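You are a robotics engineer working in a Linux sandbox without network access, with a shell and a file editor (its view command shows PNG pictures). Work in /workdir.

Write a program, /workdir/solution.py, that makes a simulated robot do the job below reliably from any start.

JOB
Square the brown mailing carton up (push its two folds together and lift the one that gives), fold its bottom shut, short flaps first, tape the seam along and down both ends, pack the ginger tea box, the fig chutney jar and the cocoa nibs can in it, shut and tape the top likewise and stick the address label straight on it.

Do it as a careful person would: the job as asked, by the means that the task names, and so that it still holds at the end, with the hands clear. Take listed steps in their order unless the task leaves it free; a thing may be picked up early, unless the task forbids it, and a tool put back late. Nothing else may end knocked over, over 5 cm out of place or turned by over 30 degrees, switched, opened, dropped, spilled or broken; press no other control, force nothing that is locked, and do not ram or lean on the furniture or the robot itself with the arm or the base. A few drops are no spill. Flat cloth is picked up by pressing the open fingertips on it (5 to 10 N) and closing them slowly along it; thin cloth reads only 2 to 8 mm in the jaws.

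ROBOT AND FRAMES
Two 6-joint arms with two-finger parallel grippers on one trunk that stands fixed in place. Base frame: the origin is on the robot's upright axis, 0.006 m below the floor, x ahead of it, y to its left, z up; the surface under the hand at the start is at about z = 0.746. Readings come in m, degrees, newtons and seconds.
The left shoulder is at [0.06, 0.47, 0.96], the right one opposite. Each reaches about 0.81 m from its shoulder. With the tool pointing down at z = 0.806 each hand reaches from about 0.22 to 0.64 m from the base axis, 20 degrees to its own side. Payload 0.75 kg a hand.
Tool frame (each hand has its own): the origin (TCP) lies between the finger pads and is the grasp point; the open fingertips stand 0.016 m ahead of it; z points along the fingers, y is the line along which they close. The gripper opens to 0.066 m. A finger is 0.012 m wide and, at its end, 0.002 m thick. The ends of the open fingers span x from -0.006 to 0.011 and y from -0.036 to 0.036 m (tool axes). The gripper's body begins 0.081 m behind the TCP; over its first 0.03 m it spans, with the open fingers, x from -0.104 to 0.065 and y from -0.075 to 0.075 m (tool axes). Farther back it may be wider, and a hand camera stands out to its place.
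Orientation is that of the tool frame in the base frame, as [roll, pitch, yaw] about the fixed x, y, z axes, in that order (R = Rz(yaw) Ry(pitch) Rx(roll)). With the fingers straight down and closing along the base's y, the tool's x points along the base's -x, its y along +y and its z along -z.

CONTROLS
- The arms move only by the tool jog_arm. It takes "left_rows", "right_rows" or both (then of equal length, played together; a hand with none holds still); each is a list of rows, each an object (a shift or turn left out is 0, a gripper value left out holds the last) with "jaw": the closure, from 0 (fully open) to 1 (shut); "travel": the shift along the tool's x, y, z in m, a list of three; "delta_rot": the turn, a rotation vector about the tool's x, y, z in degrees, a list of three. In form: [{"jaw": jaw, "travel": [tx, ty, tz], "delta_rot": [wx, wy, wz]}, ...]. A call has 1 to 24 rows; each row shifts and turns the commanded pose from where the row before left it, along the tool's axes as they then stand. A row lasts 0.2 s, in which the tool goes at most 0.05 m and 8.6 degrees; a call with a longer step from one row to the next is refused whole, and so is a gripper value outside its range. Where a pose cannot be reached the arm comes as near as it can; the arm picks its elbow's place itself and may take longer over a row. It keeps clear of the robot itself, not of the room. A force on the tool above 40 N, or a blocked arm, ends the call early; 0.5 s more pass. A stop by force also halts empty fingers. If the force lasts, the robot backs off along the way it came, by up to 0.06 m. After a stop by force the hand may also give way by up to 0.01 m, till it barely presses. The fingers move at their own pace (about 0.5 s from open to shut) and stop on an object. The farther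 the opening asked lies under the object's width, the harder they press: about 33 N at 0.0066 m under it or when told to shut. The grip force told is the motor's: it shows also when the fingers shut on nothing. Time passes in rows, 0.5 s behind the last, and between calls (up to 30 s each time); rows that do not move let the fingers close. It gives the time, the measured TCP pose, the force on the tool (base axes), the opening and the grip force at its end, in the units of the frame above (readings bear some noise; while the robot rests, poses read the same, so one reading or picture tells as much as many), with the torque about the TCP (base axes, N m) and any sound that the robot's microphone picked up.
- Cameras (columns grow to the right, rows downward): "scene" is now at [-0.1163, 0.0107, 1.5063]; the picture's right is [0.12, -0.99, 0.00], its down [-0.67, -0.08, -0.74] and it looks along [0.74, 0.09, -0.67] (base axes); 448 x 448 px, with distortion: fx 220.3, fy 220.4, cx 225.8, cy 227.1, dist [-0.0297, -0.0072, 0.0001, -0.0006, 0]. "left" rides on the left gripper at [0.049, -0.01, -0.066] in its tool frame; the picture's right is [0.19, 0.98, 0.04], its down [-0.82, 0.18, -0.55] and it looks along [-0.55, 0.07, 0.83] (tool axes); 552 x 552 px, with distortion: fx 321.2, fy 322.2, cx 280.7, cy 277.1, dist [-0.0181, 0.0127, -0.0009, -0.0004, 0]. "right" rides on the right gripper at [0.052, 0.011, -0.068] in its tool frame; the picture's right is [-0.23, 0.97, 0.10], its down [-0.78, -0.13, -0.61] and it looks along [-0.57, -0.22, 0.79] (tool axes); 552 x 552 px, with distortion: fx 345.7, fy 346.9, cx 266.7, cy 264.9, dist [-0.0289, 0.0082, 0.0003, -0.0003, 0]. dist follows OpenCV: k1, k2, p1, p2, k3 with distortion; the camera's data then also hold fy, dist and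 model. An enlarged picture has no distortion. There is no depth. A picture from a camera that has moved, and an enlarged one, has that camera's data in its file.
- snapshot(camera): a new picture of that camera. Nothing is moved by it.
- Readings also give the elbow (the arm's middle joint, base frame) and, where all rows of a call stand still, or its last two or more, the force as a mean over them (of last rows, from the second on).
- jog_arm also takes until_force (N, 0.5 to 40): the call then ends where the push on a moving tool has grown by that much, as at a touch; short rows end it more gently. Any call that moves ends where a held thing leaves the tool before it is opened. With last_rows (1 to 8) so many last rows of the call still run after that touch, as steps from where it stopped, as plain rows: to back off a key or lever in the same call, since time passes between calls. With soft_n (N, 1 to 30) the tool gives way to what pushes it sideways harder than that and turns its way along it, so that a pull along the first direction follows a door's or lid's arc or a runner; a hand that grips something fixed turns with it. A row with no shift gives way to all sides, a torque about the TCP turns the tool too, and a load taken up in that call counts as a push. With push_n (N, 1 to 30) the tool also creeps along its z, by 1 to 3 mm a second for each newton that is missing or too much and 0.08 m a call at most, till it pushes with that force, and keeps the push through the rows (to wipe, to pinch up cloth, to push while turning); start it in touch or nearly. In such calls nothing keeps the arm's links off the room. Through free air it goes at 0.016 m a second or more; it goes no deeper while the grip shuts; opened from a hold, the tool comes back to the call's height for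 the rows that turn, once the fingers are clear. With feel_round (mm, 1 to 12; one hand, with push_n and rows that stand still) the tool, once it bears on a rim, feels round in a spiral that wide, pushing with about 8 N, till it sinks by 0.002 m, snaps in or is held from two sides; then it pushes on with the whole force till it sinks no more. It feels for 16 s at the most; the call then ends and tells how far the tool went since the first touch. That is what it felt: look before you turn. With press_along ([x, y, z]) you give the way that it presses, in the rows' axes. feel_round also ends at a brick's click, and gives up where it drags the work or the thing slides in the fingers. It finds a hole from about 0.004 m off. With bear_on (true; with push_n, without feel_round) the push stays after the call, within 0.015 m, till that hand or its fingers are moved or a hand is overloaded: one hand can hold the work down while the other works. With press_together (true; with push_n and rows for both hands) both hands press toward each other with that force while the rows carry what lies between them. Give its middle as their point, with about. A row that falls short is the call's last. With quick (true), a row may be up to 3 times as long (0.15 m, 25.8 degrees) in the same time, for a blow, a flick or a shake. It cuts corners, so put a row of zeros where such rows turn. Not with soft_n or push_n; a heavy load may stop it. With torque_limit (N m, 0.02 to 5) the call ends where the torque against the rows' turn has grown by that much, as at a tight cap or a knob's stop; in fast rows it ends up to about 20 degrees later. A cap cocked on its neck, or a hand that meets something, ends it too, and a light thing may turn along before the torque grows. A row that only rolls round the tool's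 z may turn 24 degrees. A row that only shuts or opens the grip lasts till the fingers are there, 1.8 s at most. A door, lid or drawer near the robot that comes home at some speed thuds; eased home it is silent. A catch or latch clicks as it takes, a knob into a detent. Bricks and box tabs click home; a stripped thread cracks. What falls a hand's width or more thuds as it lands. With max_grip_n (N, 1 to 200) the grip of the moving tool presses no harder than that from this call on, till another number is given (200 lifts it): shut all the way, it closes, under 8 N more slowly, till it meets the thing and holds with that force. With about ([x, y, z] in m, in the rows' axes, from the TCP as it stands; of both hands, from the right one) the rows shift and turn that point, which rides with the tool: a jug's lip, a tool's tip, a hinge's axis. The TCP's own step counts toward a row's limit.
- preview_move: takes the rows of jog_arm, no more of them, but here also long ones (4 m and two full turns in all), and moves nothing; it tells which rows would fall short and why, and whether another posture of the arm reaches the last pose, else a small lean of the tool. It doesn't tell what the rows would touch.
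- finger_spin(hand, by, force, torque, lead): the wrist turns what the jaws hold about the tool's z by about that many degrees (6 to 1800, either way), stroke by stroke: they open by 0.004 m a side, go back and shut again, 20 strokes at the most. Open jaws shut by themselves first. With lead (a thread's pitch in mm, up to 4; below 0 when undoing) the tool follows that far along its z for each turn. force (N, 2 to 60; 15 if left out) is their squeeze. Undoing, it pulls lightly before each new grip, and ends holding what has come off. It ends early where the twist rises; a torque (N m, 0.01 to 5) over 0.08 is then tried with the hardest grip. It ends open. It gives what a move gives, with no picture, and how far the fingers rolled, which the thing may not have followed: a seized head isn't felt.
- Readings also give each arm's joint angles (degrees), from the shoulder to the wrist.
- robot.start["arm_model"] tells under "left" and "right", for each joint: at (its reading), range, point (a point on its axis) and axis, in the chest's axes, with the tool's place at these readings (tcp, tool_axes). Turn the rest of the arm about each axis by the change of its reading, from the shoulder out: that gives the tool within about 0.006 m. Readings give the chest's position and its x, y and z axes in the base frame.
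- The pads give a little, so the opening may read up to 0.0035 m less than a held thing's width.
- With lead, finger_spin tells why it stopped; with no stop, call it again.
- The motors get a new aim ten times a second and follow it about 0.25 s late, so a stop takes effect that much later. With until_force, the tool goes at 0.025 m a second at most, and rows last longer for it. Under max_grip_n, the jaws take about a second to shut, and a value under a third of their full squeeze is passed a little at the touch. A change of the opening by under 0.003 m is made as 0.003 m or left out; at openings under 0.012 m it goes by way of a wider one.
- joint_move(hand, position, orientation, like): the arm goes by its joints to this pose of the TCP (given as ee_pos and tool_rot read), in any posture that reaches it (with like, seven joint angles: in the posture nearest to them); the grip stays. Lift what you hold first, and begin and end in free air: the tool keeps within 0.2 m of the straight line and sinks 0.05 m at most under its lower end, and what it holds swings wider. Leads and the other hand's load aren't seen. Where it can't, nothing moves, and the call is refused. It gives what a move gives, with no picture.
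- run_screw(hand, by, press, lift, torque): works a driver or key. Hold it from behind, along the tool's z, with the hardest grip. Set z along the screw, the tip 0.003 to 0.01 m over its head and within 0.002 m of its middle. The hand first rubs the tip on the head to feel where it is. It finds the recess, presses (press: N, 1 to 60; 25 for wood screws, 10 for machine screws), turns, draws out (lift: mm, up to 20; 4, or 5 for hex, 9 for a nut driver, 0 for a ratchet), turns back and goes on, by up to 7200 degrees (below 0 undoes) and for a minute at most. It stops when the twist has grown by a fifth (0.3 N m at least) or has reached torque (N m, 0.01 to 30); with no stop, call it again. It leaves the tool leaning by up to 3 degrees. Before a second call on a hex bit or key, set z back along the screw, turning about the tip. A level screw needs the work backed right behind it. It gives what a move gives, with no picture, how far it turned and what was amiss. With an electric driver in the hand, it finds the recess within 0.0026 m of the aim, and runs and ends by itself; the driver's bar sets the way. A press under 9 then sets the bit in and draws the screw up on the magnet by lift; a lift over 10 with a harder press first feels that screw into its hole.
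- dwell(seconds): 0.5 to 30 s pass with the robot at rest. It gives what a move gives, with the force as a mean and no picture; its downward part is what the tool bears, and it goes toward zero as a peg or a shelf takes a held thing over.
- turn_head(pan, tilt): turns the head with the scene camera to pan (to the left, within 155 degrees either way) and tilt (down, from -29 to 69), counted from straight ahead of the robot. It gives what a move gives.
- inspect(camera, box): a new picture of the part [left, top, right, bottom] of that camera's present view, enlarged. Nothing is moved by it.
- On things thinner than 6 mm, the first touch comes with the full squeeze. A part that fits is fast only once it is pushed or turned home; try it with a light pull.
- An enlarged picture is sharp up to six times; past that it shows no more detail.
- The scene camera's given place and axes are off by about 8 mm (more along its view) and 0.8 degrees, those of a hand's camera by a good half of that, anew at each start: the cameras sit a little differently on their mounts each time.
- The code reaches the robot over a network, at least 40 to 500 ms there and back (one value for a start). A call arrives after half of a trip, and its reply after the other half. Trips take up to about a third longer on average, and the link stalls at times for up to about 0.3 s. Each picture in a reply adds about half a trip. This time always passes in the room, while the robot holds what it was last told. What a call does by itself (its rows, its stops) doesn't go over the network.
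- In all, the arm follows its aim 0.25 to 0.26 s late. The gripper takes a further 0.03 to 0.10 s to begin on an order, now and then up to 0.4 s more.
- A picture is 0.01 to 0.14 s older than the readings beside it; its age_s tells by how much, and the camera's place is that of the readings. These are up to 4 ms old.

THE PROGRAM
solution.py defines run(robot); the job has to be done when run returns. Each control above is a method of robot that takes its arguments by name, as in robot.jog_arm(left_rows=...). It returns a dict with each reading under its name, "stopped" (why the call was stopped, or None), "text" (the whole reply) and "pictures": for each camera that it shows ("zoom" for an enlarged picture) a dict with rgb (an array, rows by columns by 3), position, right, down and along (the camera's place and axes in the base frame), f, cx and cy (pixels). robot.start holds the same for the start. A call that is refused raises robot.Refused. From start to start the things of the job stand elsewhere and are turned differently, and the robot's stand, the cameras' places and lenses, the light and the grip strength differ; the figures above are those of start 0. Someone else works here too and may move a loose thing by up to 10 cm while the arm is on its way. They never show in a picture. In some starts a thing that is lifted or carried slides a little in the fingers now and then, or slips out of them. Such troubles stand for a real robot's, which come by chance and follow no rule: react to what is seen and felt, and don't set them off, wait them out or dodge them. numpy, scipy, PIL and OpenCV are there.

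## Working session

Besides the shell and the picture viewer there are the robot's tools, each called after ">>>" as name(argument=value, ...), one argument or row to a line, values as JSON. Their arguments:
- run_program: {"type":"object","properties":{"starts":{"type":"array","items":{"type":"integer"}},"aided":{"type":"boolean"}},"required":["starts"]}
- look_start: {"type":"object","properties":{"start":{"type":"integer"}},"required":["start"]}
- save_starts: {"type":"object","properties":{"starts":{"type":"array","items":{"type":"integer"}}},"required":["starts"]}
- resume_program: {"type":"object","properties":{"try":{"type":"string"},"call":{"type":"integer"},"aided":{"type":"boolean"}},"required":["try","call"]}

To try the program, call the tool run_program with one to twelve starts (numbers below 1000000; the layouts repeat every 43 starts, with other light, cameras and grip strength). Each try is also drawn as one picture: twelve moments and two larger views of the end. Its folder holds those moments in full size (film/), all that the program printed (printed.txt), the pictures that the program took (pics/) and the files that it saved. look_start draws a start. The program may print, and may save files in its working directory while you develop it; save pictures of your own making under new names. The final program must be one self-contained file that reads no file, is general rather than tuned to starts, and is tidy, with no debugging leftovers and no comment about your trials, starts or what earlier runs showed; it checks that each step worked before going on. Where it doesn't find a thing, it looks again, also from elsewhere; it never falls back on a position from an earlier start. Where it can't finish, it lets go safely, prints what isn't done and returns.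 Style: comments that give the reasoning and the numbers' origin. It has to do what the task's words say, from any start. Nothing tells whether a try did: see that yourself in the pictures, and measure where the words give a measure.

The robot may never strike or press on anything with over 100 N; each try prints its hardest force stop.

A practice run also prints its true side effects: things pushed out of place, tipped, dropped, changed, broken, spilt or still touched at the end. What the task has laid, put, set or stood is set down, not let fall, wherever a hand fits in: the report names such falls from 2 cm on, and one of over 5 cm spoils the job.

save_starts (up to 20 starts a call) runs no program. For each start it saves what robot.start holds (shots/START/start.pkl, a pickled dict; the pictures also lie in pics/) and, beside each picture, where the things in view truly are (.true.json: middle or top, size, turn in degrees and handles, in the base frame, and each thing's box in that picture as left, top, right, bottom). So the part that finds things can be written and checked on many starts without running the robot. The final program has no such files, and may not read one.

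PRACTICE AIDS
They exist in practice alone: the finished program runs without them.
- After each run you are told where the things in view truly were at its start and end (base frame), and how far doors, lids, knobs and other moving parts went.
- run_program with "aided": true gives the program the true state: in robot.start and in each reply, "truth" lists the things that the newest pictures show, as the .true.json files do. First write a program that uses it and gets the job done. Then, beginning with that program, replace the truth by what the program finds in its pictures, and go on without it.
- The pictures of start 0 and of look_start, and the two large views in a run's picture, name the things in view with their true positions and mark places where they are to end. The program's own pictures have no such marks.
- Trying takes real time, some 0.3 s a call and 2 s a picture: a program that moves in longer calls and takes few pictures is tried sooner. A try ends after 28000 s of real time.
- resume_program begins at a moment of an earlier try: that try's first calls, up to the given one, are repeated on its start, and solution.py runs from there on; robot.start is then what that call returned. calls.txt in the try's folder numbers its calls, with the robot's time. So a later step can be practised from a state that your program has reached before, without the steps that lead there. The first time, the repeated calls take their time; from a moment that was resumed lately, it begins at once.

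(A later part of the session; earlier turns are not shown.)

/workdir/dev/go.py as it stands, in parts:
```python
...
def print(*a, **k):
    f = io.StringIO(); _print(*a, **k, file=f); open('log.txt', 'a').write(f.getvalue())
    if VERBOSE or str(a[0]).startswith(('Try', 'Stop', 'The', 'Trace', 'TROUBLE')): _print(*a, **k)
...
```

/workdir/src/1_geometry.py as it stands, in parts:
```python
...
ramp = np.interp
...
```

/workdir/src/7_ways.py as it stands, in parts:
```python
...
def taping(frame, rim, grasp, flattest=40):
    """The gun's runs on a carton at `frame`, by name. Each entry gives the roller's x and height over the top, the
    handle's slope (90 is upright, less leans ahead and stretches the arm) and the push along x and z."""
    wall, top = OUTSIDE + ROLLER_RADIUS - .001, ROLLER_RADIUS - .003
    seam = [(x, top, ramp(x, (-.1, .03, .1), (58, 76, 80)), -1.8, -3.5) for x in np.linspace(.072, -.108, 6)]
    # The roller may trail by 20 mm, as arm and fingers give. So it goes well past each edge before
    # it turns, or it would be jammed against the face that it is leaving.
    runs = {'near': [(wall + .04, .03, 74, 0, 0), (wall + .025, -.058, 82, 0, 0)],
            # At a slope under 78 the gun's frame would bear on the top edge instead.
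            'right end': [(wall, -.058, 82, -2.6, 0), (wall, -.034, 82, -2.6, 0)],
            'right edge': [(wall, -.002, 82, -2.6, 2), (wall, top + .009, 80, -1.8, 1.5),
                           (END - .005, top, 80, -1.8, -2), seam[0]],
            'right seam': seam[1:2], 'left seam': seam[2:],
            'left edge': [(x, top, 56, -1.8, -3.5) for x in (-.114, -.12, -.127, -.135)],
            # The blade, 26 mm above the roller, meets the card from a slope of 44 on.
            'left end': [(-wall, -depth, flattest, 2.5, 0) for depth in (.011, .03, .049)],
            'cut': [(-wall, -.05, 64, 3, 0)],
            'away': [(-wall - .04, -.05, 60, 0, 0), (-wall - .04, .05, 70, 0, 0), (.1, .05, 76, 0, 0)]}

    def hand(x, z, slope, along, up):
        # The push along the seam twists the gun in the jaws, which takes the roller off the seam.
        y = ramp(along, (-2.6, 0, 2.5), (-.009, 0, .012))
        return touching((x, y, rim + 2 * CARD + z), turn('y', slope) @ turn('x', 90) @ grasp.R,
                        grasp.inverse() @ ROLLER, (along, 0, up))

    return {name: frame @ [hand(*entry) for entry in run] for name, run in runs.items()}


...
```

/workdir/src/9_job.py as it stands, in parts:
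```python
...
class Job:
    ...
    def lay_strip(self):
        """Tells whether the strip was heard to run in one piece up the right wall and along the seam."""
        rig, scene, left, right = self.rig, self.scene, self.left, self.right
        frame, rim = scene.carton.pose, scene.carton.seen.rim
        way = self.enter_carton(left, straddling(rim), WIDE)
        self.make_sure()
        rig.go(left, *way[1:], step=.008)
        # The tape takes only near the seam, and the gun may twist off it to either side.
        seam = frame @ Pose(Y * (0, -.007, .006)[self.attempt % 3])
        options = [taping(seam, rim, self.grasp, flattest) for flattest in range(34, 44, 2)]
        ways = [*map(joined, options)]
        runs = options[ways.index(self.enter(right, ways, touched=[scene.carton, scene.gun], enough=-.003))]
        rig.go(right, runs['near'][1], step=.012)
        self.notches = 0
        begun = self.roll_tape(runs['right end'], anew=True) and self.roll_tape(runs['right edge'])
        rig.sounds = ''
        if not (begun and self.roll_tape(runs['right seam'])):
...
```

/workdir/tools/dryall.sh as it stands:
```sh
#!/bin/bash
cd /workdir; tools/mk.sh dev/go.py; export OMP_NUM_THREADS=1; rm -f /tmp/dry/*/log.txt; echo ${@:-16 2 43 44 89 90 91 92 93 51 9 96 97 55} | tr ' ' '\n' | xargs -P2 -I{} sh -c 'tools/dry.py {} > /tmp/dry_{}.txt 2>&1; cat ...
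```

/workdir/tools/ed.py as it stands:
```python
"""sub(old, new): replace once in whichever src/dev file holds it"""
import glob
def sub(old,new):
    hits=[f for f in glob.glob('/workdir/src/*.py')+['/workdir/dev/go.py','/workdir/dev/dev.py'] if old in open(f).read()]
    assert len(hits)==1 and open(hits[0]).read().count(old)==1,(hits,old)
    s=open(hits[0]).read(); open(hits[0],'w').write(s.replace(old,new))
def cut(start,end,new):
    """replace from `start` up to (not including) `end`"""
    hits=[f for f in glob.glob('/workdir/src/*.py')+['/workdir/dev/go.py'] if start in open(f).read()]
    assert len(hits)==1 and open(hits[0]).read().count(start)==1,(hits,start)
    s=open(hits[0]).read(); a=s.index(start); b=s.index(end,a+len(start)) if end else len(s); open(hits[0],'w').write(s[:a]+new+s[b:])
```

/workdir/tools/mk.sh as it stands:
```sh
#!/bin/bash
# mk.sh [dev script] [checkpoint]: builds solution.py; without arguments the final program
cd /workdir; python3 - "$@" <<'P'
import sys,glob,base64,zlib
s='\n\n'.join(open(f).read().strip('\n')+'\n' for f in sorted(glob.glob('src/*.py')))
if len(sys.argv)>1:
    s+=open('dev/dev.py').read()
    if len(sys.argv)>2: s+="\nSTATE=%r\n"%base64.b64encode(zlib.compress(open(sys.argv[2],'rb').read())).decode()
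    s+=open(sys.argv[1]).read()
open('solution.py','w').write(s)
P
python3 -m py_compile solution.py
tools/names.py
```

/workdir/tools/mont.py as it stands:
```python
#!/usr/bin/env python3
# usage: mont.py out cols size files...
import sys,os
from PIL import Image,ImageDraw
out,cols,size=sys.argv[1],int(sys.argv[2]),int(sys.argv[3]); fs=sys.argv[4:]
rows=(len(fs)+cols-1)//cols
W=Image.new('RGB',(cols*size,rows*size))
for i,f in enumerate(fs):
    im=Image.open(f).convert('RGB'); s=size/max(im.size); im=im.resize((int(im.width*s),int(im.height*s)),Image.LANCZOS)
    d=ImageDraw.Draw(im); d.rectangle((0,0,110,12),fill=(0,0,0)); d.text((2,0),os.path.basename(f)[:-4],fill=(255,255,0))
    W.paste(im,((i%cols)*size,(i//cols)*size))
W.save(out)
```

>>> resume_program(
  try="111_start188",
  call=337,
  aided=true,
)

```text
start 188: the program ran to its end; ended at 1171 s after 105 calls; force stops 0; side effects: none; picture: runs/112_start188/film.png
truly, at the start (base frame, m): brown mailing carton middle [0.44, -0.133, 0.739], turned -101.0 degrees; ginger tea box middle [0.271, 0.129, 0.766], turned -34.0 degrees; brown mailing carton inside top [0.396, -0.124, 0.815], turned -101.0 degrees; fig chutney jar middle [0.41, 0.119, 0.77], turned -80.0 degrees; cocoa nibs can middle [0.339, 0.207, 0.77], turned -114.0 degrees; address label middle [0.537, 0.135, 0.812], turned -70.0 degrees; brown mailing carton back bottom flap middle [0.324, -0.263, 0.748], turned to 0.0 degrees (shut 90.0, open 0.0); brown mailing carton back wall middle [0.412, -0.28, 0.748], turned to 178.0 degrees (shut 90.0, open 0.0); brown mailing carton front bottom flap middle [0.352, -0.116, 0.739], turned to 0.0 degrees (shut 90.0, open 0.0); brown mailing carton left bottom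 flap middle [0.363, -0.082, 0.745], turned to 0.0 degrees (shut 90.0, open 0.0); brown mailing carton left wall middle [0.446, -0.098, 0.745], turned to 2.0 degrees (shut 90.0, open 0.0); brown mailing carton back top flap middle [0.499, -0.296, 0.748], turned to 0.0 degrees (shut 90.0, open 0.0); brown mailing carton front top flap middle [0.527, -0.149, 0.739], turned to 0.0 degrees (shut 90.0, open 0.0); brown mailing carton left top flap middle [0.53, -0.114, 0.745], turned to 0.0 degrees (shut 90.0, open 0.0); label feeder middle [0.561, 0.144, 0.774], turned -70.0 degrees; carton leaflet middle [0.695, -0.222, 0.87], turned -92.0 degrees
truly, at the end (base frame, m): brown mailing carton middle [0.442, -0.187, 0.789], turned -71.0 degrees; ginger tea box middle [0.394, -0.236, 0.772], turned 7.0 degrees; fig chutney jar middle [0.32, -0.208, 0.776], turned 47.0 degrees; cocoa nibs can middle [0.369, -0.168, 0.777], turned -119.0 degrees; address label middle [0.537, 0.135, 0.812], turned -70.0 degrees; red tape gun middle [0.428, -0.57, 0.766], turned -37.0 degrees; brown mailing carton back wall middle [0.299, -0.243, 0.789], turned to 92.4 degrees (shut 90.0, open 0.0); brown mailing carton back top flap middle [0.335, -0.23, 0.84], turned to 90.2 degrees (shut 90.0, open 0.0); brown mailing carton front top flap middle [0.406, -0.199, 0.84], turned to 90.2 degrees (shut 90.0, open 0.0); brown mailing carton front bottom flap middle [0.406, -0.199, 0.739], turned to 90.0 degrees (shut 90.0, open 0.0); brown mailing carton left top flap middle [0.348, -0.144, 0.836], turned to 89.9 degrees (shut 90.0, open 0.0); brown mailing carton left bottom flap middle [0.348, -0.144, 0.742], turned to 89.7 degrees (shut 90.0, open 0.0)
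truly, parts that move: brown mailing carton back bottom flap turns from 90 (shut) to 0 (open) degrees: 0 at the start, -1.5 to 90.3 on the way, 90 at the end; brown mailing carton back wall turns from 90 (shut) to 0 (open) degrees: 178 at the start, 50.5 to 178 on the way, 92.4 at the end; brown mailing carton front bottom flap turns from 90 (shut) to 0 (open) degrees: 0 at the start, -0.8 to 90.4 on the way, 90 at the end; brown mailing carton left bottom flap turns from 90 (shut) to 0 (open) degrees: 0 at the start, 0 to 95.3 on the way, 89.7 at the end; brown mailing carton left wall turns from 90 (shut) to 0 (open) degrees: 2 at the start, 2 to 129.5 on the way, 87.6 at the end; brown mailing carton back top flap turns from 90 (shut) to 0 (open) degrees: 0 at the start, -0.5 to 90.4 on the way, 90.2 at the end; brown mailing carton front top flap turns from 90 (shut) to 0 (open) degrees: 0 at the start, -0.3 to 90.3 on the way, 90.2 at the end; brown mailing carton left top flap turns from 90 (shut) to 0 (open) degrees: 0 at the start, 0 to 95.5 on the way, 89.9 at the end
nter left 0.020 #1 [-56.  42.  66. -63.  36.  79.] ['lay_strip', 'enter_carton']
  391 look standing_carton q0.81 (0.362 -0.212 -78) moved [-1  0] skew=94.7 near=47.5 far=50
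        true tilt 90 yaw -77.0 mid [ 0.359 -0.211  0.789] bbf=90 btf=53 bw=92 fbf=90 ftf=53 lbf=90 ltf=89 lw=88 rtf=89
  392 enter right 0.010 #0 [ 32. -27. 133. 130. -34.  45.] ['tape', 'lay_strip']
   TXT 396 heard: rip, snap, rip
  397 rolled [108 -15  68] harder 0 h[ 7 -5  1] slope 81 side 3 roller [123  -1  64] wall [-114   -4] w22.7
   TXT 398 heard: rip, rip
  400 rolled [ 79  -8 113] harder 0 h[ 9 -7  3] slope 68 side 6 roller [111  14 116] wall [-114   -4] w24.3
   TXT 401 heard: rip
  402 rolled [ 24  -5 119] harder 0 h[10 -7  2] slope 67 side 5 roller [ 62   9 123] wall [-114   -4] w24.8
  403 enter left 0.007 #7 [-44.  57.  57. -84.  56.  37.] ['lay_strip', 'enter_carton']
   TXT 407 heard: rip, rip
  408 rolled [-15  -6 117] harder 0 h[ 8 -8  2] slope 65 side 5 roller [ 19   7 123] wall [-114   -4] w24.2
   TXT 409 heard: rip, rip
  410 rolled [-55  -8 114] harder 0 h[ 9 -7  3] slope 61 side 5 roller [-22   6 122] wall [-114   -4] w24.2
   TXT 411 heard: rip, rip
  412 rolled [-91  -9 111] harder 0 h[ 9 -7  3] slope 56 side 5 roller [-59   6 122] wall [-114   -4] w24.2
   TXT 413 heard: rip
  414 rolled [-128   -8  110] harder 0 h[ 9 -7  3] slope 53 side 4 roller [-95   4 122] wall [-114   -4] w24.2
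   TXT 415 heard: rip
   TXT 419 heard: rip
      at h[ 9 -3  4] slope 36 side -0 roller [-129   -8   80] wall [-113   -5]
  420 felt 5.8
      at h[ 9 -3  4] slope 35 side 0 roller [-128   -7   65] wall [-112   -5]
  422 felt 4.4
   TXT 423 heard: rip, snap, rip
      at h[ 8 -2  4] slope 35 side 0 roller [-128   -7   47] wall [-112   -5]
  424 felt 4.5
   TXT 425 heard: rip, snap
  426 rolled [-134    0   62] harder 0 h[ 9 -1  3] slope 66 side 0 roller [-136   -6   50] wall [-107   -5] w21.8
  429 enter right 0.020 #0 [-30. -19. 123.  59.  63. 118.] ['g', 'gauge_gun']
  432 gauge: roller moved [ 3  0 -6] lean 39 | grip 30.2 true h[ 2 -2 -3] slope 111 side -4 roller [185 -43 180] wall [-107   -6]
  432 enter right 0.017 #0 [ -7.   3. 143. -72.  16.  97.] ['lay_gun', 'put_down']
  439 look tape_gun(hand) q0.83 (0.426 -0.569 -36) moved [-4  3]  err [-2  1] 1 
  441 look taped_carton q0.82 (0.372 -0.214 -71) moved [ 9 -2] skew=91.4
        true tilt 90 yaw -71.0 mid [ 0.37  -0.215  0.789] bbf=90 btf=90 bw=92 fbf=90 ftf=90 lbf=90 ltf=90 rtf=90 rw=88
  442 taped down 0.060
The end
```

```bash
cd /workdir && grep -E "gauge:|rolled|heard|TROUBLE" runs/112_start188/log.txt | cut -c1-150 | head -8; ls runs/112_start188/pics/*zoom.png | head -30 | xargs -n1 basename | tr '\n' ' '; grep inspect runs/112_start188/calls.txt | awk '$1>337{printf "%s ",$1}'
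```

```text
  347 gauge: roller moved [-6  0 -6] lean 37 | grip 29.9 true h[ 7  0 -1] slope 112 side -2 roller [188 -28 190] wall [-114   -5]
   TXT 354 heard: rip, snap, rip
  355 rolled [110  -9  69] harder 0 h[ 8 -4  3] slope 82 side 3 roller [122   4  65] wall [-114   -5] w22.7
   TXT 356 heard: rip
  358 rolled [ 70  -2 118] harder 0 h[ 9 -8  6] slope 69 side 10 roller [104  29 122] wall [-114   -5] w24.6
  364 rolled [ 15   4 121] harder None h[ 9 -7  6] slope 70 side 10 roller [ 49  29 124] wall [-114   -5] w24.6
TROUBLE n=364 tape lay_strip: the tape does not stick
   TXT 365 heard: snap
388_zoom.png 389_zoom.png 391_zoom.png 399_zoom.png 401_zoom.png 407_zoom.png 410_zoom.png 416_zoom.png 432_zoom.png 434_zoom.png 443_zoom.png 445_zoom.png 451_zoom.png 454_zoom.png 456_zoom.png 462_zoom.png 465_zoom.png 467_zoom.png 469_zoom.png 475_zoom.png 477_zoom.png 479_zoom.png 481_zoom.png 487_zoom.png 495_zoom.png 497_zoom.png 498_zoom.png 338 340 347 349 355 358 364 379 381 389 391 397 400 402 408 410 412 414 420 422 424 426 432 439 441 442 
```

```bash
cd /workdir && P=runs/112_start188/pics; tools/mont.py /tmp/m.png 3 448 $P/407_zoom.png $P/410_zoom.png $P/416_zoom.png $P/451_zoom.png $P/454_zoom.png $P/456_zoom.png
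```

```text
(no output)
```

View /tmp/m.png

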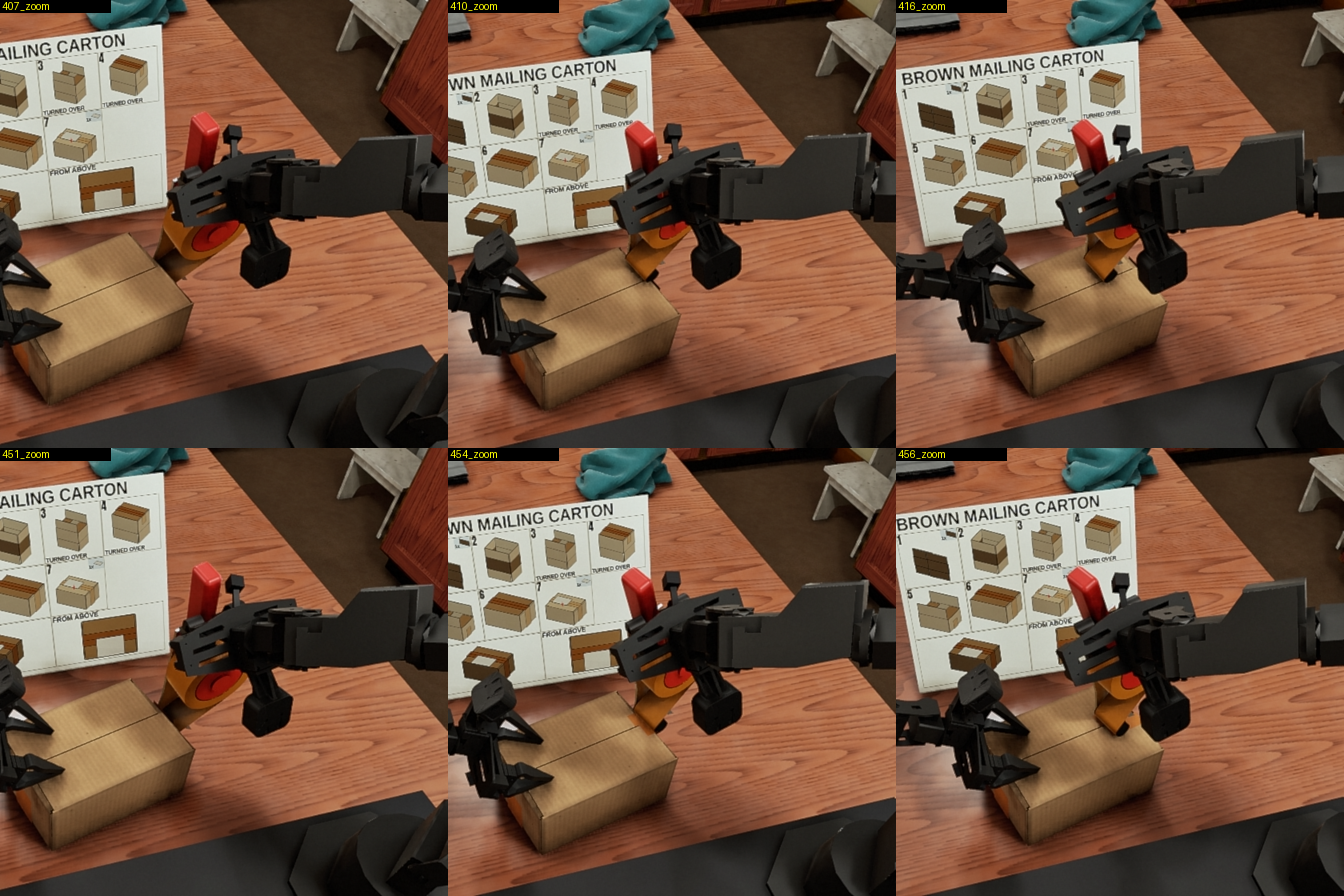

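```bash
cd /workdir && python3 - <<'E'
import cv2,numpy as np
P='runs/112_start188/pics/%d_zoom.png'; ims=[]
for n,(cx,cy) in ((410,(.45,.58)),(416,(.48,.58)),(454,(.46,.59)),(456,(.5,.59)),(462,(.5,.59)),(467,(.55,.59))):
    im=cv2.imread(P%n); s=len(im); h=int(.15*s); x,y=int(cx*s),int(cy*s); ims.append(cv2.resize(im[y-h:y+h,x-h:x+h],(420,420),interpolation=cv2.INTER_CUBIC))
cv2.imwrite('/tmp/m.png',np.vstack([np.hstack(ims[:3]),np.hstack(ims[3:])])); print(s)
E
```

```text
448
```

View /tmp/m.png

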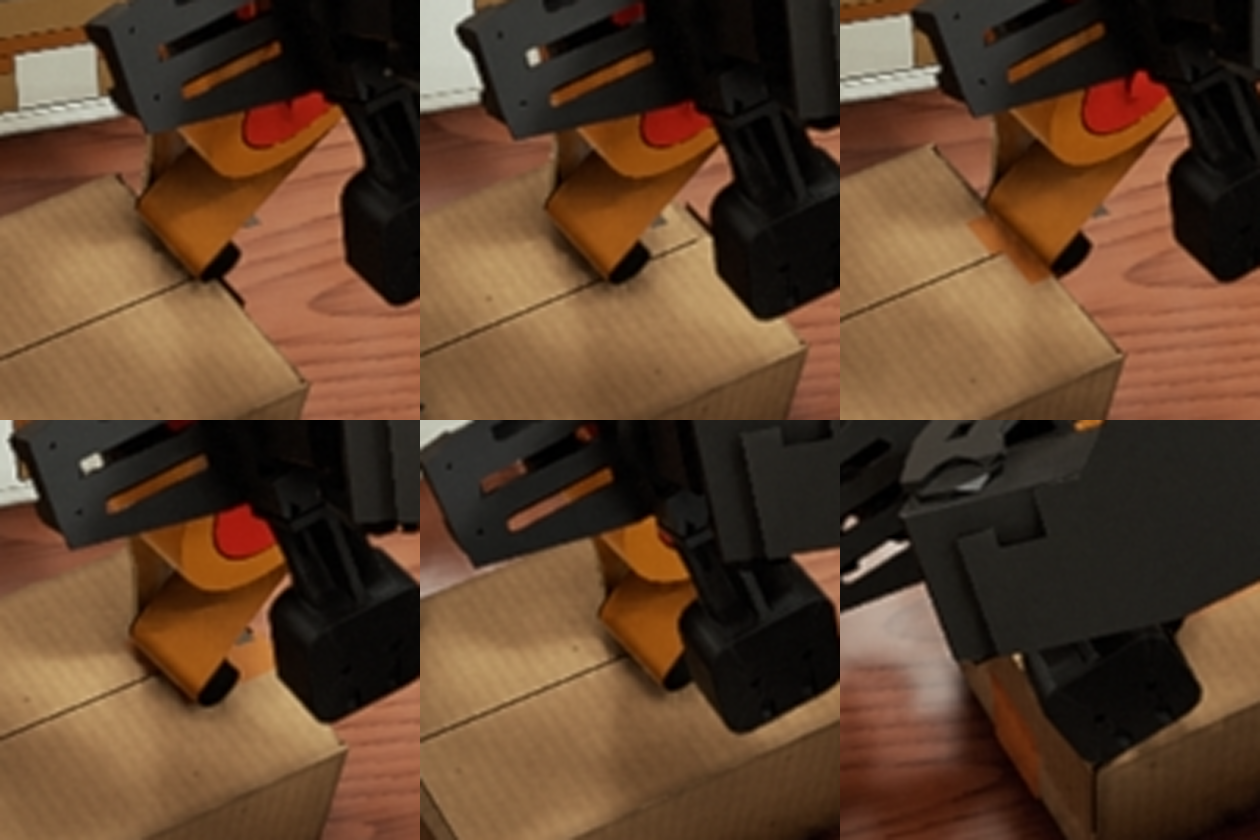

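```bash
cd /workdir && python3 - <<'E'
import sys; sys.path.insert(0,'tools')
from ed import *
sub("y = ramp(along, (-2.6, 0, 2.5), (-.009, 0, .012))","y = ramp(along, (-2.6, -1.8, 0, 2.5), (-.008, -.011, 0, .012))")
sub("(0, -.007, .006)","(0, -.007, .008)")
sub("""by name. Each entry gives the roller's x and height over the top, the
    handle's slope (90 is upright, less leans ahead and stretches the arm) and the push along x and z.""","""by name. Each entry gives the roller's x and height over the
    top, the handle's slope (90 is upright, less leans ahead and stretches the arm) and the push along x and z.""")
E
tools/mk.sh dev/go.py && tools/dryall.sh 16 97 9 92
```

```text
== dry 16: 330 calls, 42 pics, sim 926 s, cpu 17 s
== dry 97: 356 calls, 42 pics, sim 973 s, cpu 17 s
== dry 92: 358 calls, 40 pics, sim 931 s, cpu 15 s
== dry 9: 358 calls, 46 pics, sim 979 s, cpu 18 s
```

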